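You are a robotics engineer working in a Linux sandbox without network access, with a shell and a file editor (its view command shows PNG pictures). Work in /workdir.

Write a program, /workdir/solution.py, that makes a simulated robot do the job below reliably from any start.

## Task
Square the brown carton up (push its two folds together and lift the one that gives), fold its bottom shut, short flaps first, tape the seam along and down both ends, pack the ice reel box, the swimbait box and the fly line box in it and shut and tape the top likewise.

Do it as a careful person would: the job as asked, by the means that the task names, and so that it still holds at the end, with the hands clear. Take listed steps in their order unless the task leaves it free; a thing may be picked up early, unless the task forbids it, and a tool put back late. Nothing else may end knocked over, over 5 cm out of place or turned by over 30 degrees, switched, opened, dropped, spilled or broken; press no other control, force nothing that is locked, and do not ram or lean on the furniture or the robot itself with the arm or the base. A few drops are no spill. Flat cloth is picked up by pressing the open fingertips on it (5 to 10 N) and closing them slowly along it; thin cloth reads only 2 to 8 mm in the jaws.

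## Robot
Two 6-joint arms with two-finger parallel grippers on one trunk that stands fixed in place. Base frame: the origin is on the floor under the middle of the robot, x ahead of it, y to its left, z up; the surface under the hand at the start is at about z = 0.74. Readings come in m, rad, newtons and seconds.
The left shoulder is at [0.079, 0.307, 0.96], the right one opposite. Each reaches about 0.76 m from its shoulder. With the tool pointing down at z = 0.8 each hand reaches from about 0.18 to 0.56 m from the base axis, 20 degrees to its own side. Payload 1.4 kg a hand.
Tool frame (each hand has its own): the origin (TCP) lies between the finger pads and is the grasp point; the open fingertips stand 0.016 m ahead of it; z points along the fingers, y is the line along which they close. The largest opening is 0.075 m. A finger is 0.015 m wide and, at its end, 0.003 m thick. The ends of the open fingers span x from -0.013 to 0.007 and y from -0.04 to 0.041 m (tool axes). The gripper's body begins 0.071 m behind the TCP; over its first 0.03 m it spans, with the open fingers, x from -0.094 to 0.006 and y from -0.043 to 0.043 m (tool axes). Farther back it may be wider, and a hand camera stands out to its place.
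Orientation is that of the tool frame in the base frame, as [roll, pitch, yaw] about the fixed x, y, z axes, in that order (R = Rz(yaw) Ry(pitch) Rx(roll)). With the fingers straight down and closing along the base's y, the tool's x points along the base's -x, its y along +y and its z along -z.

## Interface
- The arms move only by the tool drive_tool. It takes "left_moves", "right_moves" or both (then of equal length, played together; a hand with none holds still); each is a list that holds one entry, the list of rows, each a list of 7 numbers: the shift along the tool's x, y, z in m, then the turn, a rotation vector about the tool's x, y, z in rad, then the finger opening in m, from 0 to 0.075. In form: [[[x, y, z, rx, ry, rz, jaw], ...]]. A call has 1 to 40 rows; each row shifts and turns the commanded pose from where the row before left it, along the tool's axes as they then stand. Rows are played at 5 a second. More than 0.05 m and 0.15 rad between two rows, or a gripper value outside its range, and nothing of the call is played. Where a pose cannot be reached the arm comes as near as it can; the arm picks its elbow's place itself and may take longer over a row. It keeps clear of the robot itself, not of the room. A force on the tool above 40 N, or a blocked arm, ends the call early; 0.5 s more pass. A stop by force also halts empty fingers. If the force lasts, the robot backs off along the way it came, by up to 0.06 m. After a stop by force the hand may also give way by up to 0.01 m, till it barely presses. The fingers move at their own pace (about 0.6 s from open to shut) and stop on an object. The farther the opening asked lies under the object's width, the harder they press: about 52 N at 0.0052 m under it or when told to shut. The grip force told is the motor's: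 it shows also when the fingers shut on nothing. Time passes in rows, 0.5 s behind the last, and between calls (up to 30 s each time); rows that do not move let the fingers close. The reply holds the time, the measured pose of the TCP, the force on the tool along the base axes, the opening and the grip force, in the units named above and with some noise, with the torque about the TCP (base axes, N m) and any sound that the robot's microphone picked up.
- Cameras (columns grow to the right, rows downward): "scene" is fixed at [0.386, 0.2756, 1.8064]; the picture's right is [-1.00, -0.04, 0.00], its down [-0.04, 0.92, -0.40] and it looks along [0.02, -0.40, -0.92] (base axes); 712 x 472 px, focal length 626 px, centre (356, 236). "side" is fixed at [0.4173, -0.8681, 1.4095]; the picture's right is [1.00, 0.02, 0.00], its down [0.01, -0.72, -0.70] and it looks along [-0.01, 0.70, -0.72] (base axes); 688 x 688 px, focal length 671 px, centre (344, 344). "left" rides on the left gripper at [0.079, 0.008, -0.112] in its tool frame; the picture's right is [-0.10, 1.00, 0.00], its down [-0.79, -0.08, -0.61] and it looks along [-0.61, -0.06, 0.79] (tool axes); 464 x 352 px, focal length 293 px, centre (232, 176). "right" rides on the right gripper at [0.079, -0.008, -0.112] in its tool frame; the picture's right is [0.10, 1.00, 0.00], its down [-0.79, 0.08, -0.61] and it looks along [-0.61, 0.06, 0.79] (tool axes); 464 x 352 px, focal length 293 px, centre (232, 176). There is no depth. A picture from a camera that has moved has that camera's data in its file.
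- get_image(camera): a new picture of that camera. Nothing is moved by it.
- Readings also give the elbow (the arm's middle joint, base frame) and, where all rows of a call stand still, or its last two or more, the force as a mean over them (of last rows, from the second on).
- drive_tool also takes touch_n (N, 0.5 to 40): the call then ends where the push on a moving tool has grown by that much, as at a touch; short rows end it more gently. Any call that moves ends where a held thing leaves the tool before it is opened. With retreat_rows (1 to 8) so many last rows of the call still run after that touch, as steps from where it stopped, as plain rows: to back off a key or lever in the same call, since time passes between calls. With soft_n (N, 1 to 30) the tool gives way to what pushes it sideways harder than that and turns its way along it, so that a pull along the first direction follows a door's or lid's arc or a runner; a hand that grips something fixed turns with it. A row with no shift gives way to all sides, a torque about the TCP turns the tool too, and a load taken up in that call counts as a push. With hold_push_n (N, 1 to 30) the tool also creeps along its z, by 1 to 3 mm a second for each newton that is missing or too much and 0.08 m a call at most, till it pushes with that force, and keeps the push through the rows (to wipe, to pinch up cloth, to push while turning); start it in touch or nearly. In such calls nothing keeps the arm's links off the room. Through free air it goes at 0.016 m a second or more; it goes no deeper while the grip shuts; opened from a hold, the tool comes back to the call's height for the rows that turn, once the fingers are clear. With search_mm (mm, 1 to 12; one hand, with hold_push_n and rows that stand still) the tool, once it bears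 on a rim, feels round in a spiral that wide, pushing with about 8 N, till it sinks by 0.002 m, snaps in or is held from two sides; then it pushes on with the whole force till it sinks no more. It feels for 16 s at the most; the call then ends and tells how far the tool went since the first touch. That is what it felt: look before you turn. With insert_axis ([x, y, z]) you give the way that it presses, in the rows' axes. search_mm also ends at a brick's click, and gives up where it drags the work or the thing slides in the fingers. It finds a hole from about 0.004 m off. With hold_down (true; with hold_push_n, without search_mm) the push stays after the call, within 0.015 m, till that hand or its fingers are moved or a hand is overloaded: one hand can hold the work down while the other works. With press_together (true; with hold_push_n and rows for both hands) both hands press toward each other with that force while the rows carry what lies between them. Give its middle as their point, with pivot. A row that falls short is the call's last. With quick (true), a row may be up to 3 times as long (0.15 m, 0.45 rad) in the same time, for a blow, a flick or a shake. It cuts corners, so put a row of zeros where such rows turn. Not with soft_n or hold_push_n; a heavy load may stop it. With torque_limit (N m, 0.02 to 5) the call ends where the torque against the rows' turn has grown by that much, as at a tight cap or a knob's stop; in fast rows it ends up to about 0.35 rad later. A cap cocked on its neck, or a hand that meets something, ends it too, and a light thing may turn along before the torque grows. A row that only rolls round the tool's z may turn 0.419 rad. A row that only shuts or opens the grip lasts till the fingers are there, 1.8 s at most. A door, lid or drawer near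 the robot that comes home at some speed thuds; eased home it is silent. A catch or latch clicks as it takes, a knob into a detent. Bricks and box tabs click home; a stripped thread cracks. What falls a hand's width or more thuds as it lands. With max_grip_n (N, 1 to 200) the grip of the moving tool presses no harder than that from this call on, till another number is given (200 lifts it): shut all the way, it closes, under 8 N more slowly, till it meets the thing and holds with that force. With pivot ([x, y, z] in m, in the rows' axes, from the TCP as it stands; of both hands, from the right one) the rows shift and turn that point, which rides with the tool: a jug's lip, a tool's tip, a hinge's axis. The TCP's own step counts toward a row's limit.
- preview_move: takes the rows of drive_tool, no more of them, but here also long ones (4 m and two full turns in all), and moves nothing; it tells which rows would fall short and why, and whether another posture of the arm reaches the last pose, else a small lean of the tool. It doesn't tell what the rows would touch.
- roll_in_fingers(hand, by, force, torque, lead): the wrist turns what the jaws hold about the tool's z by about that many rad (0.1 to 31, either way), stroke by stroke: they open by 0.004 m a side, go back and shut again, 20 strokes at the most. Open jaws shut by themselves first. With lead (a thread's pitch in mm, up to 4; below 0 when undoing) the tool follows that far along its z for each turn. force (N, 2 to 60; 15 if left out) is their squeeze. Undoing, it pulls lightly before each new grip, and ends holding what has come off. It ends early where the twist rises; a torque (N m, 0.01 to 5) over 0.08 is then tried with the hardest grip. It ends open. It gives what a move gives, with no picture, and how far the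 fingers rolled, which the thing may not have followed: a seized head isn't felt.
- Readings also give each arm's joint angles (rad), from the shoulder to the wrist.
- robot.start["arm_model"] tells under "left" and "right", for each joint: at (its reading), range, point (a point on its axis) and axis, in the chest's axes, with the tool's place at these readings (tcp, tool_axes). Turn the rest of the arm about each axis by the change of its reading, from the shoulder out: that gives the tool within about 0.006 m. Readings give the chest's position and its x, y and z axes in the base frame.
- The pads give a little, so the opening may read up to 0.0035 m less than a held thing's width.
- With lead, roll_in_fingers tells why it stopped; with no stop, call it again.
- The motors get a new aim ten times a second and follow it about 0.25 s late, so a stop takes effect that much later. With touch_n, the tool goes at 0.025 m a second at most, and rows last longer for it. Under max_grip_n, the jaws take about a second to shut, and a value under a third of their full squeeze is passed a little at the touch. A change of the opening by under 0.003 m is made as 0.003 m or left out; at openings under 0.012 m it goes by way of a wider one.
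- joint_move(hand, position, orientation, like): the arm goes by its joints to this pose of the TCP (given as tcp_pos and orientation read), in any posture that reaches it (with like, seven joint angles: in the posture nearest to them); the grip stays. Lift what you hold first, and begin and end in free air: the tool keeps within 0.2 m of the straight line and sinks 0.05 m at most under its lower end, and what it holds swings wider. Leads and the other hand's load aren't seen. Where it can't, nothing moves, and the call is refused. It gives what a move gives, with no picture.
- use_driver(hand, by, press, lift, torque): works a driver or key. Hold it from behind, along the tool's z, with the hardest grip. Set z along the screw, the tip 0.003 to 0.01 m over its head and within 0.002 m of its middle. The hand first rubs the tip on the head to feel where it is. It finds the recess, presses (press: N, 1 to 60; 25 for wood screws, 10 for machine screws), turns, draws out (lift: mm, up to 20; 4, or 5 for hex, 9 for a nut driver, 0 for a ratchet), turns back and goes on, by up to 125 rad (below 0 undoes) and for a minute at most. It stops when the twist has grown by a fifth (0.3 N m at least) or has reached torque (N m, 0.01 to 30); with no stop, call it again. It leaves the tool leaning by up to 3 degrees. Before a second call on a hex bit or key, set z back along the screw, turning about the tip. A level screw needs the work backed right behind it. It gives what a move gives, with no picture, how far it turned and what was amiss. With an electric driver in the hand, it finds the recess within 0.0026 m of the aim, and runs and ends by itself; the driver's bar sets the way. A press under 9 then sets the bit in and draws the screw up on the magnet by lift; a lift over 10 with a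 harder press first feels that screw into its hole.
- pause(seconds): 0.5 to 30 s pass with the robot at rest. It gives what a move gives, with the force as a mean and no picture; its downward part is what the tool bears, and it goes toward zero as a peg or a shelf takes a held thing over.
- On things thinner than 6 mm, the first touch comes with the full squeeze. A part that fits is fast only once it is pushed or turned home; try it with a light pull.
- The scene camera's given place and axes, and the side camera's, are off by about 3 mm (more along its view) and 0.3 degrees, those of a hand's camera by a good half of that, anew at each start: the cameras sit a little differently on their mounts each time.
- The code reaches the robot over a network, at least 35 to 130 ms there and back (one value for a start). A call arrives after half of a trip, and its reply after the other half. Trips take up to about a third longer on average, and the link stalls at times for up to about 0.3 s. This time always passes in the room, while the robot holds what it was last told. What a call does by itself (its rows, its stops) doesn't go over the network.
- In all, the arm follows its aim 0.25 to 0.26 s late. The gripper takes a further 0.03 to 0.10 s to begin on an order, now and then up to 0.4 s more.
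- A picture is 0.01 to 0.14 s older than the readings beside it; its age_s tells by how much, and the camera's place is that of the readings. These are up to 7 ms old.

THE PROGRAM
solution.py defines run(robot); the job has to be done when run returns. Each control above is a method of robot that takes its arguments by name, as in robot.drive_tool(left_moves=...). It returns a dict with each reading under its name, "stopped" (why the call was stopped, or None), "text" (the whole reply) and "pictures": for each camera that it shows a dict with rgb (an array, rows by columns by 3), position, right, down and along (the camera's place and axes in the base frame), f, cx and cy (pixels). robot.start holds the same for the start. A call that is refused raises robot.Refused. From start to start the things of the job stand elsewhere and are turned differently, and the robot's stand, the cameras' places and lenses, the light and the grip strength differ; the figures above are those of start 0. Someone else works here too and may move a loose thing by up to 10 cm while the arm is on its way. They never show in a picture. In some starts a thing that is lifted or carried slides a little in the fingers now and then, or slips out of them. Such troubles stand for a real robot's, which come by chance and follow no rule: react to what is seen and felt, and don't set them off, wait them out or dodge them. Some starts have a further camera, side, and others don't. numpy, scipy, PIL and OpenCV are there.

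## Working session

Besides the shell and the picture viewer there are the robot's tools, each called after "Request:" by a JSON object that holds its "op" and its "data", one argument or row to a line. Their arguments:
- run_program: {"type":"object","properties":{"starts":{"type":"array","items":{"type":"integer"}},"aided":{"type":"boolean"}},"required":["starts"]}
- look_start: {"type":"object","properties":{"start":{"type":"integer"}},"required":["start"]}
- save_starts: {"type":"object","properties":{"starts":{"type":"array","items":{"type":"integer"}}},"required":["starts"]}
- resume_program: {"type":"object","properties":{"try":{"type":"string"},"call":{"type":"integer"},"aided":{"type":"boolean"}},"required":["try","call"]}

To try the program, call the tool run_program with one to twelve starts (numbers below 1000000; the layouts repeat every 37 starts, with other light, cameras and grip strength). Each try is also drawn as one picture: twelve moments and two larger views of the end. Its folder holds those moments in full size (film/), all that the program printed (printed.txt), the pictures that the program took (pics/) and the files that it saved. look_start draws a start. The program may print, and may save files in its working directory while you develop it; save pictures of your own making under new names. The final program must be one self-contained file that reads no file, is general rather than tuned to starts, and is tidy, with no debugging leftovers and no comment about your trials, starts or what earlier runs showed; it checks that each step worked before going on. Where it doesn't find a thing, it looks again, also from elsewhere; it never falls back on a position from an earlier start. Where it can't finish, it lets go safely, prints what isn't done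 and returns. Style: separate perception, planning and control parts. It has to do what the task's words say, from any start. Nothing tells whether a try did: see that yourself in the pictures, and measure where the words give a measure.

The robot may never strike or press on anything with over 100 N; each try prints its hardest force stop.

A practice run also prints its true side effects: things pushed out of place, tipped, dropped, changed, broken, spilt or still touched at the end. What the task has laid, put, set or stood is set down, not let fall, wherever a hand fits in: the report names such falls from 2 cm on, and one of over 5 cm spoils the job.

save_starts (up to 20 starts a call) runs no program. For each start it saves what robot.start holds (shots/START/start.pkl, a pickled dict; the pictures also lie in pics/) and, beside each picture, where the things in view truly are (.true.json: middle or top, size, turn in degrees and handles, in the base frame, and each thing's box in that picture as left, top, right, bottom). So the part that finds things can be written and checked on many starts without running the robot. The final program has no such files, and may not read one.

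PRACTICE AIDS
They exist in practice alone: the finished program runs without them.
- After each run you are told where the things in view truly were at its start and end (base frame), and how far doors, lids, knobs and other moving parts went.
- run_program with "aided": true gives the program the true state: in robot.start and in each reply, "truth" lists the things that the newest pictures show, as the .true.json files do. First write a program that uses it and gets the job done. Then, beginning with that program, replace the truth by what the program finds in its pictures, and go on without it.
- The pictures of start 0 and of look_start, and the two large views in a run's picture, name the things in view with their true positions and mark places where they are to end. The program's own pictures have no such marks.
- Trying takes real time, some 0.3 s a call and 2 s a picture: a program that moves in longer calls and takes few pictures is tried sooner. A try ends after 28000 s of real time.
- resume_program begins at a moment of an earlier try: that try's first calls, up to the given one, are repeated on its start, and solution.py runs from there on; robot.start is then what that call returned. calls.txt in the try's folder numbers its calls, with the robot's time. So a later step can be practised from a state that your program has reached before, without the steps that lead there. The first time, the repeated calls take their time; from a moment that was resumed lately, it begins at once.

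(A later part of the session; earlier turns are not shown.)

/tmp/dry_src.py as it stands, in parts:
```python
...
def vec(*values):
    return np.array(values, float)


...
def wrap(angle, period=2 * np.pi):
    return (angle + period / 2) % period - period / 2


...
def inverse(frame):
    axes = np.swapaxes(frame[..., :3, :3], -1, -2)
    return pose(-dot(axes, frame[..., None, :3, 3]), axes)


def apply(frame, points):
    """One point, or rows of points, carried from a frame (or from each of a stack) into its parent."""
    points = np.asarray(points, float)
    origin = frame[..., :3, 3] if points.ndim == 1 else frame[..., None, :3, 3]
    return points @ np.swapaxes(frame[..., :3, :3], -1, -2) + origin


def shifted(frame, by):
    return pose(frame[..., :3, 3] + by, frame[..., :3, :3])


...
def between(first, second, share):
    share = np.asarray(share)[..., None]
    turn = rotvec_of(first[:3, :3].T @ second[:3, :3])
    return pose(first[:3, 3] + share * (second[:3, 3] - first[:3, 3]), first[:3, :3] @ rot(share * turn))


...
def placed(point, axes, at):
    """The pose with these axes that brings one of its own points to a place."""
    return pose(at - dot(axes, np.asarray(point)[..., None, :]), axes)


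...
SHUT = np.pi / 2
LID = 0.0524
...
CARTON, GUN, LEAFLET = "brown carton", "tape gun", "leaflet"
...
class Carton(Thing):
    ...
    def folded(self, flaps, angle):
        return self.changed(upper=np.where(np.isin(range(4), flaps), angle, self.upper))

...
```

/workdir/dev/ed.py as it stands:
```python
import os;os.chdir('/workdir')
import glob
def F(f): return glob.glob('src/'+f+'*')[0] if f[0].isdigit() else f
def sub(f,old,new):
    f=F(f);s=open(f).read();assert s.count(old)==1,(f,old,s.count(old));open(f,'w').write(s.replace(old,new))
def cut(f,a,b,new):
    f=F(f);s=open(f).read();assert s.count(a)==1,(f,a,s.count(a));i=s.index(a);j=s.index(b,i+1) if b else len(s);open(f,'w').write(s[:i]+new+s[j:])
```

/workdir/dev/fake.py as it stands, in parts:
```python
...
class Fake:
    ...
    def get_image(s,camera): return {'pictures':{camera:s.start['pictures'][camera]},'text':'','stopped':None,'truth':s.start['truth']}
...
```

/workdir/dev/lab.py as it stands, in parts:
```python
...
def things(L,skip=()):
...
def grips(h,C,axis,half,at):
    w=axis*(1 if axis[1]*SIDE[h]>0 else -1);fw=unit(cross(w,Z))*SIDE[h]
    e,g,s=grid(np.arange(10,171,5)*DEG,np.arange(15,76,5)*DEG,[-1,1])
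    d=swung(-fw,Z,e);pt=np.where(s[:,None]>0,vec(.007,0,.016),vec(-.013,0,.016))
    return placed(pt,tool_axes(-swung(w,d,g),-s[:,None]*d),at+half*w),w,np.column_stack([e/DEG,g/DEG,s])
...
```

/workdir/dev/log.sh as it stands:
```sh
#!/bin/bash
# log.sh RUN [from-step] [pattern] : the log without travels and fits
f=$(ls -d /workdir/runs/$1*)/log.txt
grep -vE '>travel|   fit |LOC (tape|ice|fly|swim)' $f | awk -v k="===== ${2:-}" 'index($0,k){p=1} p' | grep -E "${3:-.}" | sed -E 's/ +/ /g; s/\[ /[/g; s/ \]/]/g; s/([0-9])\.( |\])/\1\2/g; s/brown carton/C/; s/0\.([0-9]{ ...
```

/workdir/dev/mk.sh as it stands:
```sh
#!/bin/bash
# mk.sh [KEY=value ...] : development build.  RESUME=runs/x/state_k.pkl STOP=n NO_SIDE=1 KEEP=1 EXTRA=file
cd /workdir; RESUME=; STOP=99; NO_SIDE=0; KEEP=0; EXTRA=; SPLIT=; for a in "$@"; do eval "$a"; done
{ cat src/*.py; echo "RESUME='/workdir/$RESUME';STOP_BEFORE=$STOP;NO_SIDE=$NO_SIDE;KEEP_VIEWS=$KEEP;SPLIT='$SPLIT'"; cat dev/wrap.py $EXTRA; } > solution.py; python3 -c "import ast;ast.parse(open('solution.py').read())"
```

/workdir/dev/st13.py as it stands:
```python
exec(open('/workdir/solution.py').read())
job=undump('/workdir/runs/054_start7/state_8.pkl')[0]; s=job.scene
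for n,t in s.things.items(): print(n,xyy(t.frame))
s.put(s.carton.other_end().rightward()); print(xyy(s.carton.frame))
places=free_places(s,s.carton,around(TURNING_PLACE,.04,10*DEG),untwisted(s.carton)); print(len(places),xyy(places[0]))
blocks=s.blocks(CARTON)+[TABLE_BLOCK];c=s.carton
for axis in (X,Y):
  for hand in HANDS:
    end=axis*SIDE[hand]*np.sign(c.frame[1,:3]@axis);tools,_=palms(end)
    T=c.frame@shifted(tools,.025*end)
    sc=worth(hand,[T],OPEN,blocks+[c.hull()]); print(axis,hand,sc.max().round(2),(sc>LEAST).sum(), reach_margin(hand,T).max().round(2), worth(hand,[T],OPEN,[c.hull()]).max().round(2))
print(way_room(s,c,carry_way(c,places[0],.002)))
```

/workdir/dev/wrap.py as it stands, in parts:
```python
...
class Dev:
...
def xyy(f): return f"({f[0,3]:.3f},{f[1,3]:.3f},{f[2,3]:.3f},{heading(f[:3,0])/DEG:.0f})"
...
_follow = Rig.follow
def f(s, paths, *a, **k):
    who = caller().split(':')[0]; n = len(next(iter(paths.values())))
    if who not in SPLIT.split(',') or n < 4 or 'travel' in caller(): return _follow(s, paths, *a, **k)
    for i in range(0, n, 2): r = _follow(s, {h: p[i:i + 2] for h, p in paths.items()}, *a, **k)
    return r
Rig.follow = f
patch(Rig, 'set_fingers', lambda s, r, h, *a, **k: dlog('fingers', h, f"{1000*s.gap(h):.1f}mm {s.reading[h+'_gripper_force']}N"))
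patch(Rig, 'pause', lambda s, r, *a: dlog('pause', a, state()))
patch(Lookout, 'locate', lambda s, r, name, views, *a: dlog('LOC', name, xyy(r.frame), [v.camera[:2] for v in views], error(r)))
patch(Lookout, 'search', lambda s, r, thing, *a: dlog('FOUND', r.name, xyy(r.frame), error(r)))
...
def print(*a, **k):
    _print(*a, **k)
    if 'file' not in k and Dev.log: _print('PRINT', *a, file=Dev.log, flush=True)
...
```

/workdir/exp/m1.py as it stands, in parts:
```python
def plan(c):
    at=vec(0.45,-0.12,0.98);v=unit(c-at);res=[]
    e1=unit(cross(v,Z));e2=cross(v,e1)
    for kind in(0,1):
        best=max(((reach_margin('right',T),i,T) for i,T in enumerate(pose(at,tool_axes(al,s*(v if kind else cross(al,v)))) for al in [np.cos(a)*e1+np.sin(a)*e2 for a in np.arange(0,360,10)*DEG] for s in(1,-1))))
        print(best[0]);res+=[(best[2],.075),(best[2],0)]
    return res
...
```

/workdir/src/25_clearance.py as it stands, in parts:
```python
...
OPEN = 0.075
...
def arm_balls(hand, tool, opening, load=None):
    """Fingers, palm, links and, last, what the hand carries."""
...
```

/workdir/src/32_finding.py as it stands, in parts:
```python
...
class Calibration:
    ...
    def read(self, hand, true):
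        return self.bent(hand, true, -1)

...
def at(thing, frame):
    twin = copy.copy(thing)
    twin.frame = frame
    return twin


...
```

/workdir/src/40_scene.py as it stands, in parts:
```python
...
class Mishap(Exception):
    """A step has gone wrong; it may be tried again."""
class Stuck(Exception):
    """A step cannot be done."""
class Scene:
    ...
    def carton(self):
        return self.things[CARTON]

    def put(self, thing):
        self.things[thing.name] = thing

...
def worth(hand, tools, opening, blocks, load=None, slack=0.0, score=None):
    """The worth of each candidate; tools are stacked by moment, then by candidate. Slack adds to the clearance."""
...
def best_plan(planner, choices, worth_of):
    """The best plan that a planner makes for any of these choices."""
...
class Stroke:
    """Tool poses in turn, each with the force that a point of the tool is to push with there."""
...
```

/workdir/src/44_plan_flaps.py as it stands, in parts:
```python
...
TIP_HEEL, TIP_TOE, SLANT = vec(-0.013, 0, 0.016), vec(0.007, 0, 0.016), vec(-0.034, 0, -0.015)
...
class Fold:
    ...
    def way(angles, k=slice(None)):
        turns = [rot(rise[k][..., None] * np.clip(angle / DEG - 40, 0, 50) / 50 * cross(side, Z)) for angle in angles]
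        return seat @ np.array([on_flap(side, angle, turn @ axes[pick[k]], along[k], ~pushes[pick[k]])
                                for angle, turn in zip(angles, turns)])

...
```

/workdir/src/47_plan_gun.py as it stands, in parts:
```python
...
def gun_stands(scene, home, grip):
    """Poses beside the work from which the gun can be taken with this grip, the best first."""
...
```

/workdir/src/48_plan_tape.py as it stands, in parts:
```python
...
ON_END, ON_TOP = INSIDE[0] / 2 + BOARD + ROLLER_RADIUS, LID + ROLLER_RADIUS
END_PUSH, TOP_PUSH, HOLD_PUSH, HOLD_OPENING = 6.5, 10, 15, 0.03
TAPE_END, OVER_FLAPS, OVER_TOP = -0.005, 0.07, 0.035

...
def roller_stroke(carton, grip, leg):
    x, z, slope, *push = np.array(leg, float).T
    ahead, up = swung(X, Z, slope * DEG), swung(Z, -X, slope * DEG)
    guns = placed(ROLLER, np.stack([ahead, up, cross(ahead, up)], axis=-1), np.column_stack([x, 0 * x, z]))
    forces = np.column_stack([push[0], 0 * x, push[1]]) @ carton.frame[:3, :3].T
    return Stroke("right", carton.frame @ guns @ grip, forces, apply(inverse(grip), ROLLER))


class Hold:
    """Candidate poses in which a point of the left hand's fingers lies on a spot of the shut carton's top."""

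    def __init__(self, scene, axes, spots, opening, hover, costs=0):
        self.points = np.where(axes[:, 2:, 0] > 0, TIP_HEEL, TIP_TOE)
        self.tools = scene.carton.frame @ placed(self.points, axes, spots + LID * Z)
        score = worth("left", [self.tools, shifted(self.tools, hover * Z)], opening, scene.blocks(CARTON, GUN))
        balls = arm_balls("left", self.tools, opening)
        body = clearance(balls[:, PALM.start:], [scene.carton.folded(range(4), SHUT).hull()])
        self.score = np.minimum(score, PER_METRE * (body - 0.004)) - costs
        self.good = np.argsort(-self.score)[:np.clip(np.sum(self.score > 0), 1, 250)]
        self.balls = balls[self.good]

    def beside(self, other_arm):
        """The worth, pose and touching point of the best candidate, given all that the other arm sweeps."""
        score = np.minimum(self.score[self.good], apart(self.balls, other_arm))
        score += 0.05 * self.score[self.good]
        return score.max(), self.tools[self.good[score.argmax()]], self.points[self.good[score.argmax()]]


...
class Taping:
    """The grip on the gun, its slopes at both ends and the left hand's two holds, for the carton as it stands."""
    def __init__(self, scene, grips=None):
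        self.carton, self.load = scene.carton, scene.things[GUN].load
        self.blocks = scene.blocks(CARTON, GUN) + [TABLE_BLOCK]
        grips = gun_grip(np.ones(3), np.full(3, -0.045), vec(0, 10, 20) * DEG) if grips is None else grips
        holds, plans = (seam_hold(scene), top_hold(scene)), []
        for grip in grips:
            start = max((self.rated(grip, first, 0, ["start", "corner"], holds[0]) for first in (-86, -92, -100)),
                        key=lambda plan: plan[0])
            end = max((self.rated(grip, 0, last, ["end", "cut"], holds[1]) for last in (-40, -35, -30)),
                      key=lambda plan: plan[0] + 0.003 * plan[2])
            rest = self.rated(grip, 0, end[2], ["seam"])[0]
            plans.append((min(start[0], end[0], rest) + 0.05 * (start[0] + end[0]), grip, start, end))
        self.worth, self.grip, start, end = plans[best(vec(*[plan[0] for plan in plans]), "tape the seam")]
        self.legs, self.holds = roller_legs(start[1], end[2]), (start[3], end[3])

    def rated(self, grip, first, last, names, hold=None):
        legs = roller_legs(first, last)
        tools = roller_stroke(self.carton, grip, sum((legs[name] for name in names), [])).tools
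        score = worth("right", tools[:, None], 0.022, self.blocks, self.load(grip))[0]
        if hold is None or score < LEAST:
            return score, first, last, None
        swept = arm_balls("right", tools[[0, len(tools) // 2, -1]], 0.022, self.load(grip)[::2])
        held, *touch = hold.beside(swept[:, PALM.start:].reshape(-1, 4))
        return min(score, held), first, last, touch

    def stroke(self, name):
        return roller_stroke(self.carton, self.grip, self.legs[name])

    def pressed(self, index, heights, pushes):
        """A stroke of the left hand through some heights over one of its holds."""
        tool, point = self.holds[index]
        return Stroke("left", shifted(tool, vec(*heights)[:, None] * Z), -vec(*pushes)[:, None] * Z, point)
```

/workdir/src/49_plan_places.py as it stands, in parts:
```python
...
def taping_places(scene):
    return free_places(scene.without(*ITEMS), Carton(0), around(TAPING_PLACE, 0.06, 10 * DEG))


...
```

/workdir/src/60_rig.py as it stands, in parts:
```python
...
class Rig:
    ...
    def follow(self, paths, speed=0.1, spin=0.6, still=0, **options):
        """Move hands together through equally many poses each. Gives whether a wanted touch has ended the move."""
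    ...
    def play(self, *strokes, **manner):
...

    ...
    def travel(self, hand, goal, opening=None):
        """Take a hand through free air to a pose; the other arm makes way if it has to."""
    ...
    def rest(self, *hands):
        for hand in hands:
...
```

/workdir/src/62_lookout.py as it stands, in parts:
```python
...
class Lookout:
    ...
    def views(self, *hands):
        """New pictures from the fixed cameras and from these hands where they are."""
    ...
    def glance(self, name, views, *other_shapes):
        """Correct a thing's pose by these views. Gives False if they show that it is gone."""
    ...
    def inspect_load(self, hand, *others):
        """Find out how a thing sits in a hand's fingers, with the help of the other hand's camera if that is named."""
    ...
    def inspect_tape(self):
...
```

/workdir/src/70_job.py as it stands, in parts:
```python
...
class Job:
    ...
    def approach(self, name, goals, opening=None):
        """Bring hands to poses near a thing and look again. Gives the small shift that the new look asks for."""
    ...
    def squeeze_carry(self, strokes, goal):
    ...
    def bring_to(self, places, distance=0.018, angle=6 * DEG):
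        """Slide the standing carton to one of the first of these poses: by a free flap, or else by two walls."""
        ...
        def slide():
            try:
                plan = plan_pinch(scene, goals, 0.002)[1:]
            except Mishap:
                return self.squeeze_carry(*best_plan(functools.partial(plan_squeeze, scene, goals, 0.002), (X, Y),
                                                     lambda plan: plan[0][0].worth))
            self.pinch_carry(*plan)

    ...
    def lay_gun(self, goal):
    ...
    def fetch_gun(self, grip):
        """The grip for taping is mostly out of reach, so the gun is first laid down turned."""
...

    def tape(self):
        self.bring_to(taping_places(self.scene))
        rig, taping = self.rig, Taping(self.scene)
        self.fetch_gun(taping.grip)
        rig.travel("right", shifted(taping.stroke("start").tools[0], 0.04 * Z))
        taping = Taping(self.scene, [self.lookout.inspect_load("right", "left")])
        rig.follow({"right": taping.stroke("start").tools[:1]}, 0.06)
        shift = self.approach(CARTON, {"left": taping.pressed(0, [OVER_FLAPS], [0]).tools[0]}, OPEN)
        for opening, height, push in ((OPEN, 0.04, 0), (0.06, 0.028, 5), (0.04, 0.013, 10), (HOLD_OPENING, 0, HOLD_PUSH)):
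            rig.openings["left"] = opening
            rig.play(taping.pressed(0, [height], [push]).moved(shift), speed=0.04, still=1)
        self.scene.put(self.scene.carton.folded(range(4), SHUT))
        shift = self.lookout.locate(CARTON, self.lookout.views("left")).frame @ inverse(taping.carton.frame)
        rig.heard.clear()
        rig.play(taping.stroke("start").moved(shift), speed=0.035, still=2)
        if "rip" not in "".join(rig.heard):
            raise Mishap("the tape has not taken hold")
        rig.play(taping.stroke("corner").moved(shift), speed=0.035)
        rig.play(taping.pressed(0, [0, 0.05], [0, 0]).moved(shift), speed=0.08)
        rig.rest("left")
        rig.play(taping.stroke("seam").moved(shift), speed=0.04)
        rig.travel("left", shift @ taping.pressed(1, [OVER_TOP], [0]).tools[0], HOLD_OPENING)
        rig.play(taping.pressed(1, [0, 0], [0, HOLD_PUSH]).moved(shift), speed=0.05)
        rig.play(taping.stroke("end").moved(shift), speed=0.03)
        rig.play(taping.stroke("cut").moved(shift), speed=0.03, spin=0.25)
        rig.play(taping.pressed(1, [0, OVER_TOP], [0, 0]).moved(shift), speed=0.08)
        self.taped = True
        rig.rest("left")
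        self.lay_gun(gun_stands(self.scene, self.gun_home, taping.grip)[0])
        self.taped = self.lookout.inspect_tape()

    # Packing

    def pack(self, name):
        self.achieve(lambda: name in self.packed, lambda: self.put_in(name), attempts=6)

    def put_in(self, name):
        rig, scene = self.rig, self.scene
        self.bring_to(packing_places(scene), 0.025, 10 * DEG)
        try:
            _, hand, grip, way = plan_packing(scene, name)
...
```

View /workdir/v/a.png

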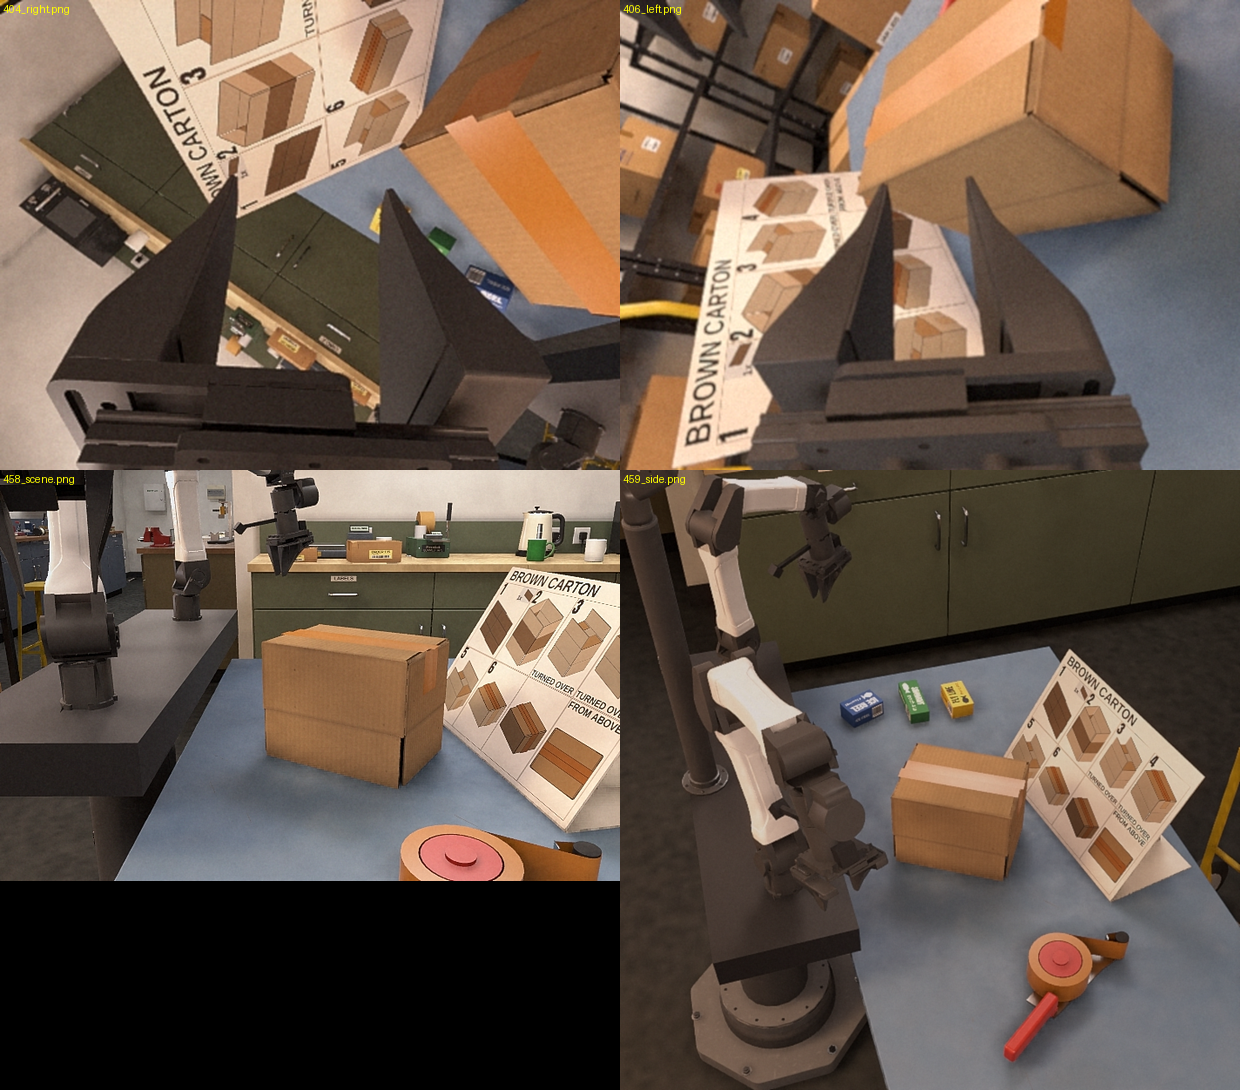

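```bash
cd /workdir && python3 - <<'E'
exec(open('dev/ed.py').read())
sub('48','TAPE_END, OVER_FLAPS, OVER_TOP = -0.005, 0.07, 0.035','TAPE_END, OVER_FLAPS, OVER_TOP = -0.011, 0.07, 0.035')
sub('48','''        self.carton, self.load = scene.carton, scene.things[GUN].load
''','''        self.scene, self.load = scene, scene.things[GUN].load
''')
sub('48','roller_stroke(self.carton, grip, sum','roller_stroke(self.scene.carton, grip, sum')
sub('48','''        self.points = np.where(axes[:, 2:, 0] > 0, TIP_HEEL, TIP_TOE)
        self.tools = scene.carton.frame @ placed(self.points, axes, spots + LID * Z)
        score = worth("left", [self.tools, shifted(self.tools, hover * Z)], opening, scene.blocks(CARTON, GUN))
        balls = arm_balls("left", self.tools, opening)
''','''        self.points = np.where(axes[:, 2:, 0] > 0, TIP_HEEL, TIP_TOE)
        self.grips = placed(self.points, axes, spots + LID * Z)
        tools = scene.carton.frame @ self.grips
        score = worth("left", [tools, shifted(tools, hover * Z)], opening, scene.blocks(CARTON, GUN))
        balls = arm_balls("left", tools, opening)
''')
sub('48','self.tools[self.good[score.argmax()]]','self.grips[self.good[score.argmax()]]')
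sub('48','"""Candidate poses in which','"""Candidate poses, in the carton\'s frame, in which')
sub('48',' a point of the left hand\'s fingers lies on a spot of the shut carton\'s top."""',' the left fingertips lie on a spot of its shut top."""')
cut('48','    def stroke(self, name):',None,'''    def stroke(self, name):
        return roller_stroke(self.scene.carton, self.grip, self.legs[name])

    def pressed(self, index, heights, pushes):
        """A stroke of the left hand through some heights over one of its holds."""
        grip, point = self.holds[index]
        tools = shifted(self.scene.carton.frame @ grip, vec(*heights)[:, None] * Z)
        return Stroke("left", tools, -vec(*pushes)[:, None] * Z, point)

    def backed(self, name, index):
        """A leg of the roller, with the hold that takes up most of its sideways push."""
        roller = self.stroke(name)
        hold = self.pressed(index, [0] * len(roller.tools), [HOLD_PUSH] * len(roller.tools))
        hold.forces = hold.forces - 0.6 * roller.forces * (1, 1, 0)
        return roller, hold

    def left_over_top(self, index, tool):
        """How far the left fingertips of a tool at this pose are over the shut carton's top."""
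        return apply(inverse(self.scene.carton.frame) @ tool, self.holds[index][1])[2] - LID


''')
cut('70','    def tape(self):','    # Packing','''    def tape(self):
        self.bring_to(taping_places(self.scene))
        rig, taping = self.rig, Taping(self.scene)
        self.fetch_gun(taping.grip)
        rig.travel("right", shifted(taping.stroke("start").tools[0], 0.04 * Z))
        taping = Taping(self.scene, [self.lookout.inspect_load("right", "left")])
        rig.follow({"right": taping.stroke("start").tools[:1]}, 0.06)
        self.begin_strip(taping)
        self.end_strip(taping)
        self.taped = True
        self.lay_gun(gun_stands(self.scene, self.gun_home, taping.grip)[0])
        self.taped = self.lookout.inspect_tape()

    def begin_strip(self, taping):
        """The left hand shuts the long flaps and holds them till the tape is up one end and over the corner."""
        rig = self.rig
        self.approach(CARTON, {"left": taping.pressed(0, [OVER_FLAPS], [0]).tools[0]}, OPEN)
        for opening, height, push in ((OPEN, 0.04, 0), (0.06, 0.028, 5), (0.04, 0.013, 10), (HOLD_OPENING, 0, HOLD_PUSH)):
            rig.openings["left"] = opening
            rig.play(taping.pressed(0, [height], [push]), speed=0.04, still=1)
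        if taping.left_over_top(0, rig.at("left")) > 0.01:
            raise Mishap("the long flaps do not shut")
        rig.heard.clear()
        rig.play(*taping.backed("start", 0), speed=0.035, still=2)
        if "rip" not in "".join(rig.heard):
            raise Mishap("the tape has not taken hold")
        rig.play(*taping.backed("corner", 0), speed=0.035)
        rig.play(taping.pressed(0, [0, OVER_FLAPS], [0, 0]), speed=0.08)
        self.scene.put(self.scene.carton.folded(range(4), SHUT))
        self.lookout.glance(CARTON, self.lookout.views("left"))
        rig.rest("left")

    def end_strip(self, taping):
        rig = self.rig
        rig.play(taping.stroke("seam"), speed=0.04)
        rig.travel("left", taping.pressed(1, [OVER_TOP], [0]).tools[0], HOLD_OPENING)
        self.lookout.glance(CARTON, self.lookout.views("left"))
        rig.play(taping.pressed(1, [0, 0], [0, HOLD_PUSH]), speed=0.05)
        rig.play(*taping.backed("end", 1), speed=0.03)
        rig.play(*taping.backed("cut", 1), speed=0.03, spin=0.25)
        rig.play(taping.pressed(1, [0, OVER_TOP], [0, 0]), speed=0.08)
        rig.rest("left")

''')
sub('70','''                return self.squeeze_carry(*best_plan(functools.partial(plan_squeeze, scene, goals, 0.002), (X, Y),
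                                                     lambda plan: plan[0][0].worth))
''','''                return self.squeeze_carry(*plan_shove(scene, goals))
''')
open(F('45'),'a').write('''def plan_shove(scene, goals):
    """The squeeze, by either pair of walls, that slides the carton to one of the goals or else half the way."""
    def shove(places):
        return best_plan(functools.partial(plan_squeeze, scene, places, 0.002), (X, Y), lambda plan: plan[0][0].worth)

    try:
        return shove(goals)
    except Mishap:
        return shove([between(scene.carton.frame, goal, 0.5) for goal in goals])


''')
E
dev/mk.sh STOP=12 SPLIT=end_strip,begin_strip; cat >> dev/st13.py <<'E'
st,g=plan_shove(s,places[:12]);print(st[0].worth,xyy(g))
E
python3 dev/st13.py | tail -1
```

```text
0.27433013757940483 (0.404,-0.123,0.867,-60)
```

Request:
{"op": "resume_program", "data": {
  "try": "053_start7",
  "call": 287,
  "aided": true
}}

```text
start 7: the program ran to its end; ended at 732 s after 136 calls; force stops 0; side effects: none; picture: runs/055_start7/film.png
truly, at the start (base frame, m): ice reel box middle [0.281, 0.12, 0.76], turned 81.0 degrees; brown carton inside top [0.281, -0.25, 0.818], turned -47.0 degrees; swimbait box middle [0.391, 0.06, 0.755], turned -91.0 degrees; fly line box middle [0.483, 0.015, 0.757], turned 31.0 degrees; brown carton back wall middle [0.416, -0.329, 0.751], turned to 178.0 degrees (shut 90.0, open 0.0); brown carton back bottom flap middle [0.351, -0.39, 0.751], turned to 0.0 degrees (shut 90.0, open 0.0); brown carton right wall middle [0.44, -0.355, 0.744], turned to 2.0 degrees (shut 90.0, open 0.0); brown carton right bottom flap middle [0.378, -0.413, 0.744], turned to -0.0 degrees (shut 90.0, open 0.0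); brown carton back top flap middle [0.481, -0.268, 0.751], turned to 0.0 degrees (shut 90.0, open 0.0); brown carton front bottom flap middle [0.249, -0.28, 0.742], turned to 0.0 degrees (shut 90.0, open 0.0); brown carton left wall middle [0.29, -0.194, 0.748], turned to 2.0 degrees (shut 90.0, open 0.0); brown carton right top flap middle [0.502, -0.296, 0.744], turned to -0.0 degrees (shut 90.0, open 0.0); brown carton left bottom flap middle [0.228, -0.252, 0.748], turned to 0.0 degrees (shut 90.0, open 0.0); brown carton front top flap middle [0.378, -0.159, 0.742], turned to 0.0 degrees (shut 90.0, open 0.0); brown carton left top flap middle [0.352, -0.136, 0.748], turned to 0.0 degrees (shut 90.0, open 0.0); red tape gun middle [0.364, -0.596, 0.769], turned 10.0 degrees
truly, at the end (base frame, m): brown carton middle [0.332, -0.078, 0.742], turned 136.0 degrees; ice reel box middle [0.322, 0.246, 0.76], turned -158.0 degrees; brown carton inside top [0.362, -0.046, 0.818], turned 136.0 degrees; swimbait box middle [0.447, 0.243, 0.755], turned -92.0 degrees; fly line box middle [0.546, 0.218, 0.757], turned 91.0 degrees; brown carton back top flap middle [0.265, -0.138, 0.895], turned to 0.5 degrees (shut 90.0, open 0.0); brown carton left top flap middle [0.351, -0.215, 0.819], turned to 0.0 degrees (shut 90.0, open 0.0)
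truly, parts that move: brown carton back wall turns from 90 (shut) to 0 (open) degrees: 178 at the start, 92.5 to 178 on the way, 92.5 at the end; brown carton back bottom flap turns from 90 (shut) to 0 (open) degrees: 0 at the start, 0 to 90.3 on the way, 90.3 at the end; brown carton right wall turns from 90 (shut) to 0 (open) degrees: 2 at the start, 2 to 87.5 on the way, 87.5 at the end; brown carton right bottom flap turns from 90 (shut) to 0 (open) degrees: -0 at the start, -0 to 90.3 on the way, 90 at the end; brown carton back top flap turns from 90 (shut) to 0 (open) degrees: 0 at the start, 0 to 0.9 on the way, 0.5 at the end; brown carton front bottom flap turns from 90 (shut) to 0 (open) degrees: 0 at the start, 0 to 90.3 on the way, 90.3 at the end; brown carton left wall turns from 90 (shut) to 0 (open) degrees: 2 at the start, 2 to 87.5 on the way, 87.5 at the end; brown carton right top flap turns from 90 (shut) to 0 (open) degrees: -0 at the start, -0 to 2.5 on the way, 1.4 at the end
state 053_start7/state_7.pkl 0.001
trying again: the arms find no way to take the carton between them
trying again: the arms find no way to take the carton between them
trying again: the arms find no way to take the carton between them
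trying again: the arms find no way to take the carton between them
trying again: the arms find no way to take the carton between them
trying again: the arms find no way to take the carton between them
trying again: the arms find no way to take the carton between them
trying again: the arms find no way to take the carton between them
trying again: the arms find no way to take the carton between them
trying again: the arms find no way to take the carton between them
trying again: the arms find no way to take the carton between them
trying again: the arms find no way to take the carton between them
trying again: the arms find no way to take the carton between them
trying again: the arms find no way to take the carton between them
trying again: the arms find no way to take the carton between them
trying again: the arms find no way to take the carton between them
trying again: the arms find no way to take the carton between them
trying again: the arms find no way to take the carton between them
trying again: the arms find no way to take the carton between them
trying again: the arms find no way to take the carton between them
FAILED 8 turning the carton over ^^^^^^^^
  File "solution.py", line 2266, in achieve
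    raise Stuck("too many attempts have failed")
<run_path>.Stuck: too many attempts have failed
```

```bash
cd /workdir && dev/log.sh 055 "7 " | grep -v " find " | sed -n '10,130p'
```

```text
[310 562s] take_gun:2486 | r[.327 -.617 .763] e[0 1 2] 0.5d F[-1 0 1] g54 w87? b 90 90? 51? 46 t 0 0? 2? 1 @.478,-.133,.866 y141 t90
[311 564s] fingers right 21.8mm 56.1N
[312 565s] take_gun:2492 | r[.327 -.619 .791] e[-8 1 -7] 2.6d F[1 0 -6] g22 held[-5 0 2] w87? b 90 90? 51? 46 t 0 0? 2? 1 @.478,-.133,.866 y141 t90
[318 580s] LOAD tape gun [-.047 -.018 -.006] [.167 .001 -.986] err[6.8 2.6 -3.7] handle[9.2 3.4 -6] 
[319 582s] tape:2536 | r[.565 -.292 1.049] e[-4 0 -11] 4.1d F[1 0 -3] g22 held[-6 3 -4] w87? b 90 90 51 46 t 0 0 2? 1 @.478,-.133,.866 y141 t90
[323 585s] LOC C (.427,-.187,.867,-39) [sc, si, le] err[0.9 2.5 1] +0.7d lean-3.7 up[92 92 47 50] w87? b 90 90 51 46 t 0 0 2? 1 @.478,-.133,.866 y141 t90
[324 588s] begin_strip:2549 | l[.358 -.132 .974] e[-1 0 3] 0.9d F[-1 1 0] g75 w87? b 90 90 51 46 t 0 0 2? 1 @.478,-.133,.866 y141 t90
[325 589s] begin_strip:2549 | l[.357 -.131 .957] e[5 -9 22] 4.4d F[1 -1 3] g60 f1:bbf-2 w87? b 90 90 63 57 t 0 0 2? 1 @.478,-.133,.866 y141 t90
[326 591s] begin_strip:2549 | l[.356 -.127 .933] e[12 -17 36] 8.6d F[-1 0 9] g40 f1:bbf0 f1:fbf+1 w87? b 90 90 86 85 t 0 0 2? 1 @.478,-.132,.866 y140 t90
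[327 593s] begin_strip:2549 | l[.356 -.129 .923] e[21 -34 61] 15.5d F[1 0 16] g30 f1:bbf-5 f1:rbf-1 f1:fbf-5 w87? b 90 90 90 90 t 0 0 2? 1 @.478,-.132,.866 y140 t90
[328 595s] begin_strip:2553 | r[.545 -.275 1.048] e[-3 -2 -12] 3.4d F[2 -2 -4] g22 H10:lw-1 held[-4 1 -6] | l[.356 -0.13 .924] e[22 -34 61] 15.6d F[-1 0 15] g30 f1:bbf-5 f1:rbf-1 f1:fbf-5 w87? b 90 90 90 90 t 0 0 2? 1 @.478,-.132,
[329 599s] ! [heard: rip, rip]
[329 599s] begin_strip:2553 | r[.535 -.266 1.085] e[16 -15 -6] 8.0d F[4 -2 -6] g22 H14:fbf+2 H18:lw-2 H14:lbf0 held[-5 0 -7] | l[.359 -0.13 .925] e[19 -29 55] 13.5d F[0 0 13] g30 f1:bbf-3 f1:rbf+1 f1:fbf-3 w87? b 90 90 90 90 t 0 0
[330 602s] begin_strip:2556 | r[.549 -.278 1.121] e[-5 1 -10] 4.1d F[-2 0 -4] g22 held[-6 4 -5] | l[.357 -0.13 .924] e[22 -34 62] 15.7d F[0 0 15] g30 f1:bbf-4 f1:rbf0 f1:fbf-4 w87? b 90 90 90 90 t 0 0 2? 1 @.456,-.109,.866 y143 t9
[331 605s] begin_strip:2556 | r[.512 -.248 1.131] e[-4 0 -13] 4.6d F[1 -2 -3] g22 held[-5 2 -6] | l[.358 -.129 .924] e[22 -33 61] 14.9d F[0 1 14] g30 f1:bbf-4 f1:rbf+0 f1:fbf-4 w87? b 90 90 90 90 t 0 0 2? 1 @.456,-.109,.866 y143 t
[332 607s] ! [heard: rip]
[332 607s] begin_strip:2556 | r[0.51 -.249 1.113] e[-1 3 9] 1.6d F[-1 -1 5] g22 H19:bbf-1 H18:fbf-6 H18:lw-2 H18:lbf-3 held[-7 3 -6] | l[.357 -.129 .924] e[23 -33 62] 15.6d F[0 0 15] g30 f1:bbf-4 f1:rbf0 f1:fbf-4 w87? b 90 90 90 9
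[333 610s] ! [heard: rip, rip]
[333 610s] begin_strip:2556 | r[.452 -.203 1.115] e[6 -2 18] 6.2d F[1 0 4] g22 H19:bbf-6 H18:fbf-7 H18:lbf-3 held[-6 1 -6] | l[.357 -.128 .924] e[22 -32 61] 15.2d F[1 0 15] g30 f1:bbf-4 f1:rbf+0 f1:fbf-4 w87? b 90 90 90 90 t 0 0 2
[334 612s] begin_strip:2557 | l[0.36 -.132 1.004] e[1 1 3] 0.5d F[0 0 -1] g30 w87? b 90 90 90 90 t 0 0 2? 1 @.456,-.109,.866 y143 t90
[339 624s] ! [heard: rip, rip, rip, rip]
[339 624s] end_strip:2564 | r[.244 -0.05 1.089] e[4 0 20] 5.4d F[2 0 5] g22 H19:bbf-5 H18:rw+2 H18:rbf-1 H18:fbf-5 held[-7 2 -4] w87 b 90 90 90 90 t 0 0 2? 1 @.456,-.109,.866 y143 t90
[340 626s] end_strip:2564 | r[.234 -.039 1.101] e[-5 -2 -16] 3.6d F[0 1 -4] g22 held[-6 6 -4] w87 b 90 90 90 90 t -0? 0 2? 1 @.456,-.109,.866 y143 t90
[341 630s] end_strip:2564 | r[.176 0 1.03] e[-2 -1 -7] 1.6d F[0 0 -4] g22 held[-8 5 -4] w87 b 90 90 90 90 t -0? 0 2? 1 @.456,-.109,.866 y143 t90
[346 638s] end_strip:2567 | l[.482 -.147 .921] e[21 -25 54] 13.9d F[-1 1 15] g30 f1:fbf-5 f1:lbf-4 w87 b 90 90 90 90 t 0 0 2? 1 @.456,-.109,.866 y143 t90
[347 642s] ! [heard: rip, rip]
[347 642s] end_strip:2568 | r[.196 -.007 .976] e[-8 9 -3] 5.5d F[-4 3 -2] g22 H20:rw-12 held[-7 5 -4] | l[.474 -.147 .919] e[25 -27 58] 16.4d F[1 0 16] g30 f4:fbf-6 f1:lbf-6 w87 b 90 90 90 90 t 0 0 2? 1 @.454,-.111,.866 y145 t90
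[348 646s] ! [heard: snap]
[348 646s] end_strip:2569 | r[.258 -0.05 1.04] e[-12 9 -9] 6.2d F[-2 3 -6] g22 H13:bbf-4 H16:rw-13 H12:rbf-10 H12:fbf-1 held[-5 8 -3] | l[.474 -.147 .919] e[25 -27 58] 16.4d F[1 0 16] g30 f4:fbf-5 f1:lbf-5 w87 b 90 90 90 90 t 0 0 
[349 648s] end_strip:2569 | r[.227 -.025 1.049] e[-5 -2 -13] 2.8d F[0 -1 -5] g22 held[-4 5 -4] | l[.479 -.147 .921] e[18 -25 55] 13.8d F[-1 0 14] g30 f1:fbf-5 f1:lbf-3 w87 b 90 90 90 90 t 0 0 2? 0 @.454,-.112,.866 y145 t90
[350 650s] end_strip:2570 | l[.484 -.149 .967] e[0 -1 1] 0.6d F[-1 0 0] g30 w87 b 90 90 90 90 t 0 0 2? 0 @.454,-.112,.866 y145 t90
[354 666s] lay_gun:2497 | r[.443 -.612 .767] e[-5 -3 -4] 2.4d F[-2 2 -3] g22 held[-6 1 -3] w87? b 90 90? 90? 90 t 0 0? 2? 0 @.454,-.112,.866 y145 t90
[355 667s] MOVED tape gun [.466, -.575, .775] 35.0 -> [.465, -.576, .771] 35.0 1
[355 667s] lay_gun:2499 | r[.441 -.613 .763] e[-1 -2 0] 0.8d F[0 -2 -2] g22 f7:gun0-2 w87? b 90 90? 90? 90 t 0 0? 2? 0 @.454,-.112,.866 y145 t90
[356 669s] fingers right 54.8mm 0.0N
[357 670s] lay_gun:2502 | r[0.44 -.613 .821] e[-2 -2 -2] 0.4d F[-1 2 -1] g55 w87? b 90 90? 90? 90 t 0 0? 2? 0 @.454,-.112,.866 y145 t90
[366 677s] LOC C (.408,-.171,.867,-35) [ri, le, sc, si] err[1.5 1.8 1] -0.5d lean-2.7 up[90 90 90 90] w87 b 90 90 90 90 t 0 0 1 0 @.454,-.112,.866 y145 t90
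[367 678s] pause (0.5,) w87 b 90 90 90 90 t 0 0 1 0 @.454,-.112,.866 y145 t90
[367 678s] ===== 8 turning the carton over real=280
[373 688s] LOC C (.410,-.171,.867,-36) [sc, si, le, ri] err[3.7 1.4 1] -1.2d lean2.2 up[1 0 0 0] w87 b 90 90 90 90 t 0 0 1 0 @.454,-.112,.866 y145 t90
[375 700s] squeeze_carry:2411 | l[.404 .075 .828] e[-1 0 -3] 0.7d F[3 0 0] g75 | r[.385 -.172 .886] e[-14 33 48] 16.7d F[0 5 18] g75 f1:bw-6 f2:btf-4 w88 b 90 90 90 90 t 0 2 5 0 @.334,-.072,.747 y139 t5
[381 703s] LOC C (.332,-.072,.819,-44) [ri, sc, si] err[1.5 4.2 0.7] -0.1d lean1.9 up[0 0 0 -1] w88 b 90 90 90 90 t 0 1 1 0 @.332,-.078,.742 y136 t0
[385 712s] LOC C (.330,-.072,.819,-44) [sc, si] err[1 2.8 0.6] -0.3d lean3.0 up[0 0 0 -1] w88? b 90? 90? 90? 90? t 0 1? 1? 0 @.332,-.078,.742 y136 t0
[387 712s] LOC C (.330,-.072,.819,-44) [sc, si] err[1 2.9 0.6] -0.3d lean3.0 up[0 0 0 -1] w88? b 90? 90? 90? 90? t 0 1? 1? 0 @.332,-.078,.742 y136 t0
[389 712s] LOC C (.330,-.072,.819,-44) [sc, si] err[1 2.8 0.6] -0.3d lean3.0 up[0 0 0 -1] w88? b 90? 90? 90? 90? t 0 1? 1? 0 @.332,-.078,.742 y136 t0
[391 712s] LOC C (.330,-.072,.819,-44) [sc, si] err[1 2.8 0.6] -0.3d lean3.0 up[0 0 0 -1] w88? b 90? 90? 90? 90? t 0 1? 1? 0 @.332,-.078,.742 y136 t0
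[393 712s] LOC C (.330,-.072,.819,-44) [sc, si] err[1 2.9 0.6] -0.3d lean3.0 up[0 0 0 -1] w88? b 90? 90? 90? 90? t 0 1? 1? 0 @.332,-.078,.742 y136 t0
[395 712s] LOC C (.330,-.072,.819,-44) [sc, si] err[1 2.9 0.6] -0.3d lean3.0 up[0 0 0 -1] w88? b 90? 90? 90? 90? t 0 1? 1? 0 @.332,-.078,.742 y136 t0
[397 712s] LOC C (.330,-.072,.819,-44) [sc, si] err[0.9 2.9 0.6] -0.3d lean3.0 up[0 0 0 -1] w88? b 90? 90? 90? 90? t 0 1? 1? 0 @.332,-.078,.742 y136 t0
[399 712s] LOC C (.330,-.072,.819,-44) [sc, si] err[0.9 2.9 0.6] -0.3d lean3.0 up[0 0 0 -1] w88? b 90? 90? 90? 90? t 0 1? 1? 0 @.332,-.078,.742 y136 t0
[401 712s] LOC C (.330,-.072,.819,-44) [sc, si] err[0.9 2.9 0.6] -0.3d lean3.0 up[0 0 0 -1] w88? b 90? 90? 90? 90? t 0 1? 1? 0 @.332,-.078,.742 y136 t0
[403 712s] LOC C (.330,-.072,.819,-44) [sc, si] err[0.8 2.9 0.6] -0.3d lean3.0 up[-1 0 0 -1] w88? b 90? 90? 90? 90? t 0 1? 1? 0 @.332,-.078,.742 y136 t0
[405 712s] LOC C (.330,-.072,.819,-44) [sc, si] err[0.9 2.8 0.6] -0.3d lean3.0 up[-1 0 0 -1] w88? b 90? 90? 90? 90? t 0 1? 1? 0 @.332,-.078,.742 y136 t0
[407 712s] LOC C (.330,-.072,.819,-44) [sc, si] err[0.9 2.8 0.6] -0.3d lean3.0 up[-1 0 0 -1] w88? b 90? 90? 90? 90? t 0 1? 1? 0 @.332,-.078,.742 y136 t0
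[409 712s] LOC C (.330,-.072,.819,-44) [sc, si] err[0.9 2.9 0.6] -0.3d lean3.0 up[-1 0 0 -1] w88? b 90? 90? 90? 90? t 0 1? 1? 0 @.332,-.078,.742 y136 t0
[411 712s] LOC C (.330,-.072,.819,-44) [sc, si] err[0.9 2.9 0.6] -0.3d lean3.0 up[-1 0 0 -1] w88? b 90? 90? 90? 90? t 0 1? 1? 0 @.332,-.078,.742 y136 t0
[413 712s] LOC C (.330,-.072,.819,-44) [sc, si] err[0.9 2.9 0.6] -0.3d lean3.0 up[-1 0 0 -1] w88? b 90? 90? 90? 90? t 0 1? 1? 0 @.332,-.078,.742 y136 t0
[415 712s] LOC C (.330,-.072,.819,-44) [sc, si] err[0.8 2.9 0.6] -0.3d lean3.0 up[-1 0 0 -1] w88? b 90? 90? 90? 90? t 0 1? 1? 0 @.332,-.078,.742 y136 t0
[417 712s] LOC C (.330,-.072,.819,-44) [sc, si] err[0.9 3 0.5] -0.3d lean3.0 up[-1 0 0 -1] w88? b 90? 90? 90? 90? t 0 1? 1? 0 @.332,-.078,.742 y136 t0
[419 712s] LOC C (.330,-.072,.819,-44) [sc, si] err[0.9 2.9 0.6] -0.3d lean3.0 up[-1 0 0 -1] w88? b 90? 90? 90? 90? t 0 1? 1? 0 @.332,-.078,.742 y136 t0
[421 712s] LOC C (.330,-.072,.819,-44) [sc, si] err[0.8 3 0.5] -0.3d lean2.9 up[-1 0 0 -1] w88? b 90? 90? 90? 90? t 0 1? 1? 0 @.332,-.078,.742 y136 t0
[423 712s] LOC C (.330,-.072,.819,-44) [sc, si] err[0.9 3 0.5] -0.4d lean3.0 up[-1 0 0 -1] w88? b 90? 90? 90? 90? t 0 1? 1? 0 @.332,-.078,.742 y136 t0
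Traceback (most recent call last):
 File "solution.py", line 2755, in run
 try: step()
 ~~~~^^
 File "solution.py", line 2437, in turn_over
 self.achieve(lambda: self.scene.carton.stands(), self.roll, attempts=6)
 ~~~~~~~~~~~~^^^^^^^^^^^^^^^^^^^^^^^^^^^^^^^^^^^^^^^^^^^^^^^^^^^^^^^^^^^
 File "solution.py", line 2266, in achieve
 raise Stuck("too many attempts have failed")
<run_path>.Stuck: too many attempts have failed
PRINT FAILED 8 turning the carton over ^^^^^^^^
 File "solution.py", line 2266, in achieve
 raise Stuck("too many attempts have failed")
<run_path>.Stuck: too many attempts have failed
```

```bash
cd /workdir && W=400 dev/log.sh 055 "7 " '^\[(328|329|330) ' | sed -E 's/\| l.*w87/ /'; grep -E '^\[37[0-6] ' runs/055_start7/log.txt | cut -c1-220; ls runs/055_start7/film
```

```text
[328 595s] begin_strip:2553 | r[.545 -.275 1.048] e[-3 -2 -12] 3.4d F[2 -2 -4] g22 H10:lw-1 held[-4 1 -6]  ? b 90 90 90 90 t 0 0 2? 1 @.478,-.132,.866 y140 t90
[329 599s] ! [heard: rip, rip]
[329 599s] begin_strip:2553 | r[.535 -.266 1.085] e[16 -15 -6] 8.0d F[4 -2 -6] g22 H14:fbf+2 H18:lw-2 H14:lbf0 held[-5 0 -7]  ? b 90 90 90 90 t 0 0 2? 1 @.456,-.109,.866 y143 t90
[330 602s] begin_strip:2556 | r[.549 -.278 1.121] e[-5 1 -10] 4.1d F[-2 0 -4] g22 held[-6 4 -5]  ? b 90 90 90 90 t 0 0 2? 1 @.456,-.109,.866 y143 t90
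[373 688s]    fit brown carton 267 412 0.65
[373 688s]    find brown carton 267 411 0.65 4
[373 688s] LOC brown carton (0.410,-0.171,0.867,-36) ['sc', 'si', 'le', 'ri'] err[3.7 1.4 1. ] -1.2d lean2.2 up[ 1. -0.  0.  0.]  w87 b 90 90 90 90 t -0 0 1 0 @0.454,-0.112,0.866 y145 t90
[375 700s] squeeze_carry:2411 | l[0.404 0.075 0.828] e[-1.  0. -3.] 0.7d F[ 3. -0. -0.] g75 | r[ 0.385 -0.172  0.886] e[-14.  33.  48.] 16.7d F[ 0.  5. 18.] g75 f1:bw-6 f2:btf-4 w88 b 90 90 90 90 t 0 2 5 0 @0.334,-0.072,
00_525s.png
01_554s.png
02_585s.png
03_670s.png
04_700s.png
05_714s.png
06_717s.png
07_720s.png
08_723s.png
09_728s.png
10_731s.png
11_732s.png
```

```bash
cd /workdir && python3 - <<'E'
exec(open('dev/ed.py').read())
sub('dev/wrap.py','''    for i in range(0, n, 2): r = _follow(s, {h: p[i:i + 2] for h, p in paths.items()}, *a, **k)
''','''    for i in range(0, n, 2):
        r = _follow(s, {h: p[i:i + 2] for h, p in paths.items()}, *a, **k)
        if KEEP_VIEWS:
            c = 'side' if 'side' in s.calibration.cameras else 'scene'
            cv2.imwrite(f'snap_{Dev.calls:04d}.png', np.asarray(s.robot.get_image(camera=c)['pictures'][c]['rgb'], np.uint8)[..., ::-1])
''')
sub('48','END_PUSH, TOP_PUSH, HOLD_PUSH, HOLD_OPENING = 6.5, 10, 15, 0.03','END_PUSH, TOP_PUSH, HOLD_PUSHES, HOLD_OPENING = 6.5, 10, (20, 16), 0.03')
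cut('48','    def backed(','    def left_over','''    def backed(self, name):
        """A leg down the far end, with the hold that takes up most of the roller's sideways push."""
        roller = self.stroke(name)
        hold = self.pressed(1, [0] * len(roller.tools), [HOLD_PUSHES[1]] * len(roller.tools))
        hold.forces = hold.forces - 0.6 * roller.forces * (1, 1, 0)
        return roller, hold

''')
cut('70','    def begin_strip(','    # Packing','''    def begin_strip(self, taping):
        """The left hand shuts the long flaps and holds them till the tape is up one end and over the corner."""
        rig = self.rig
        self.approach(CARTON, {"left": taping.pressed(0, [OVER_FLAPS], [0]).tools[0]}, OPEN)
        for opening, height, push in ((OPEN, 0.04, 0), (0.06, 0.028, 5), (0.04, 0.013, 10), (HOLD_OPENING, 0, HOLD_PUSHES[0])):
            rig.openings["left"] = opening
            rig.play(taping.pressed(0, [height], [push]), speed=0.04, still=1)
        if taping.left_over_top(0, rig.at("left")) > 0.01:
            raise Mishap("the long flaps do not shut")
        self.scene.put(self.scene.carton.folded(range(4), SHUT))
        leaving = taping.pressed(0, [0, OVER_FLAPS], [0, 0])
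        rig.heard.clear()
        rig.play(taping.stroke("start"), speed=0.035, still=2)
        if "rip" not in "".join(rig.heard):
            raise Mishap("the tape has not taken hold")
        self.lookout.glance(CARTON, self.lookout.views("left"))
        rig.play(taping.stroke("corner"), speed=0.035)
        rig.play(leaving, speed=0.08)
        self.lookout.glance(CARTON, self.lookout.views("left"))
        rig.rest("left")

    def end_strip(self, taping):
        rig = self.rig
        rig.play(taping.stroke("seam"), speed=0.04)
        rig.travel("left", taping.pressed(1, [OVER_TOP], [0]).tools[0], HOLD_OPENING)
        self.lookout.glance(CARTON, self.lookout.views("left"))
        rig.play(taping.pressed(1, [0, 0], [0, HOLD_PUSHES[1]]), speed=0.05)
        rig.play(*taping.backed("end"), speed=0.03)
        rig.play(*taping.backed("cut"), speed=0.03, spin=0.25)
        rig.play(taping.pressed(1, [0, OVER_TOP], [0, 0]), speed=0.08)
        rig.rest("left")

''')
E
cat > exp/stop1.py <<'E'
_sq=Job.squeeze_carry
def sq(s,*a):
    _sq(s,*a); raise Stuck('stop')
Job.squeeze_carry=sq
E
dev/mk.sh STOP=12 SPLIT=squeeze_carry KEEP=1 EXTRA=exp/stop1.py
```

```text
(no output)
```

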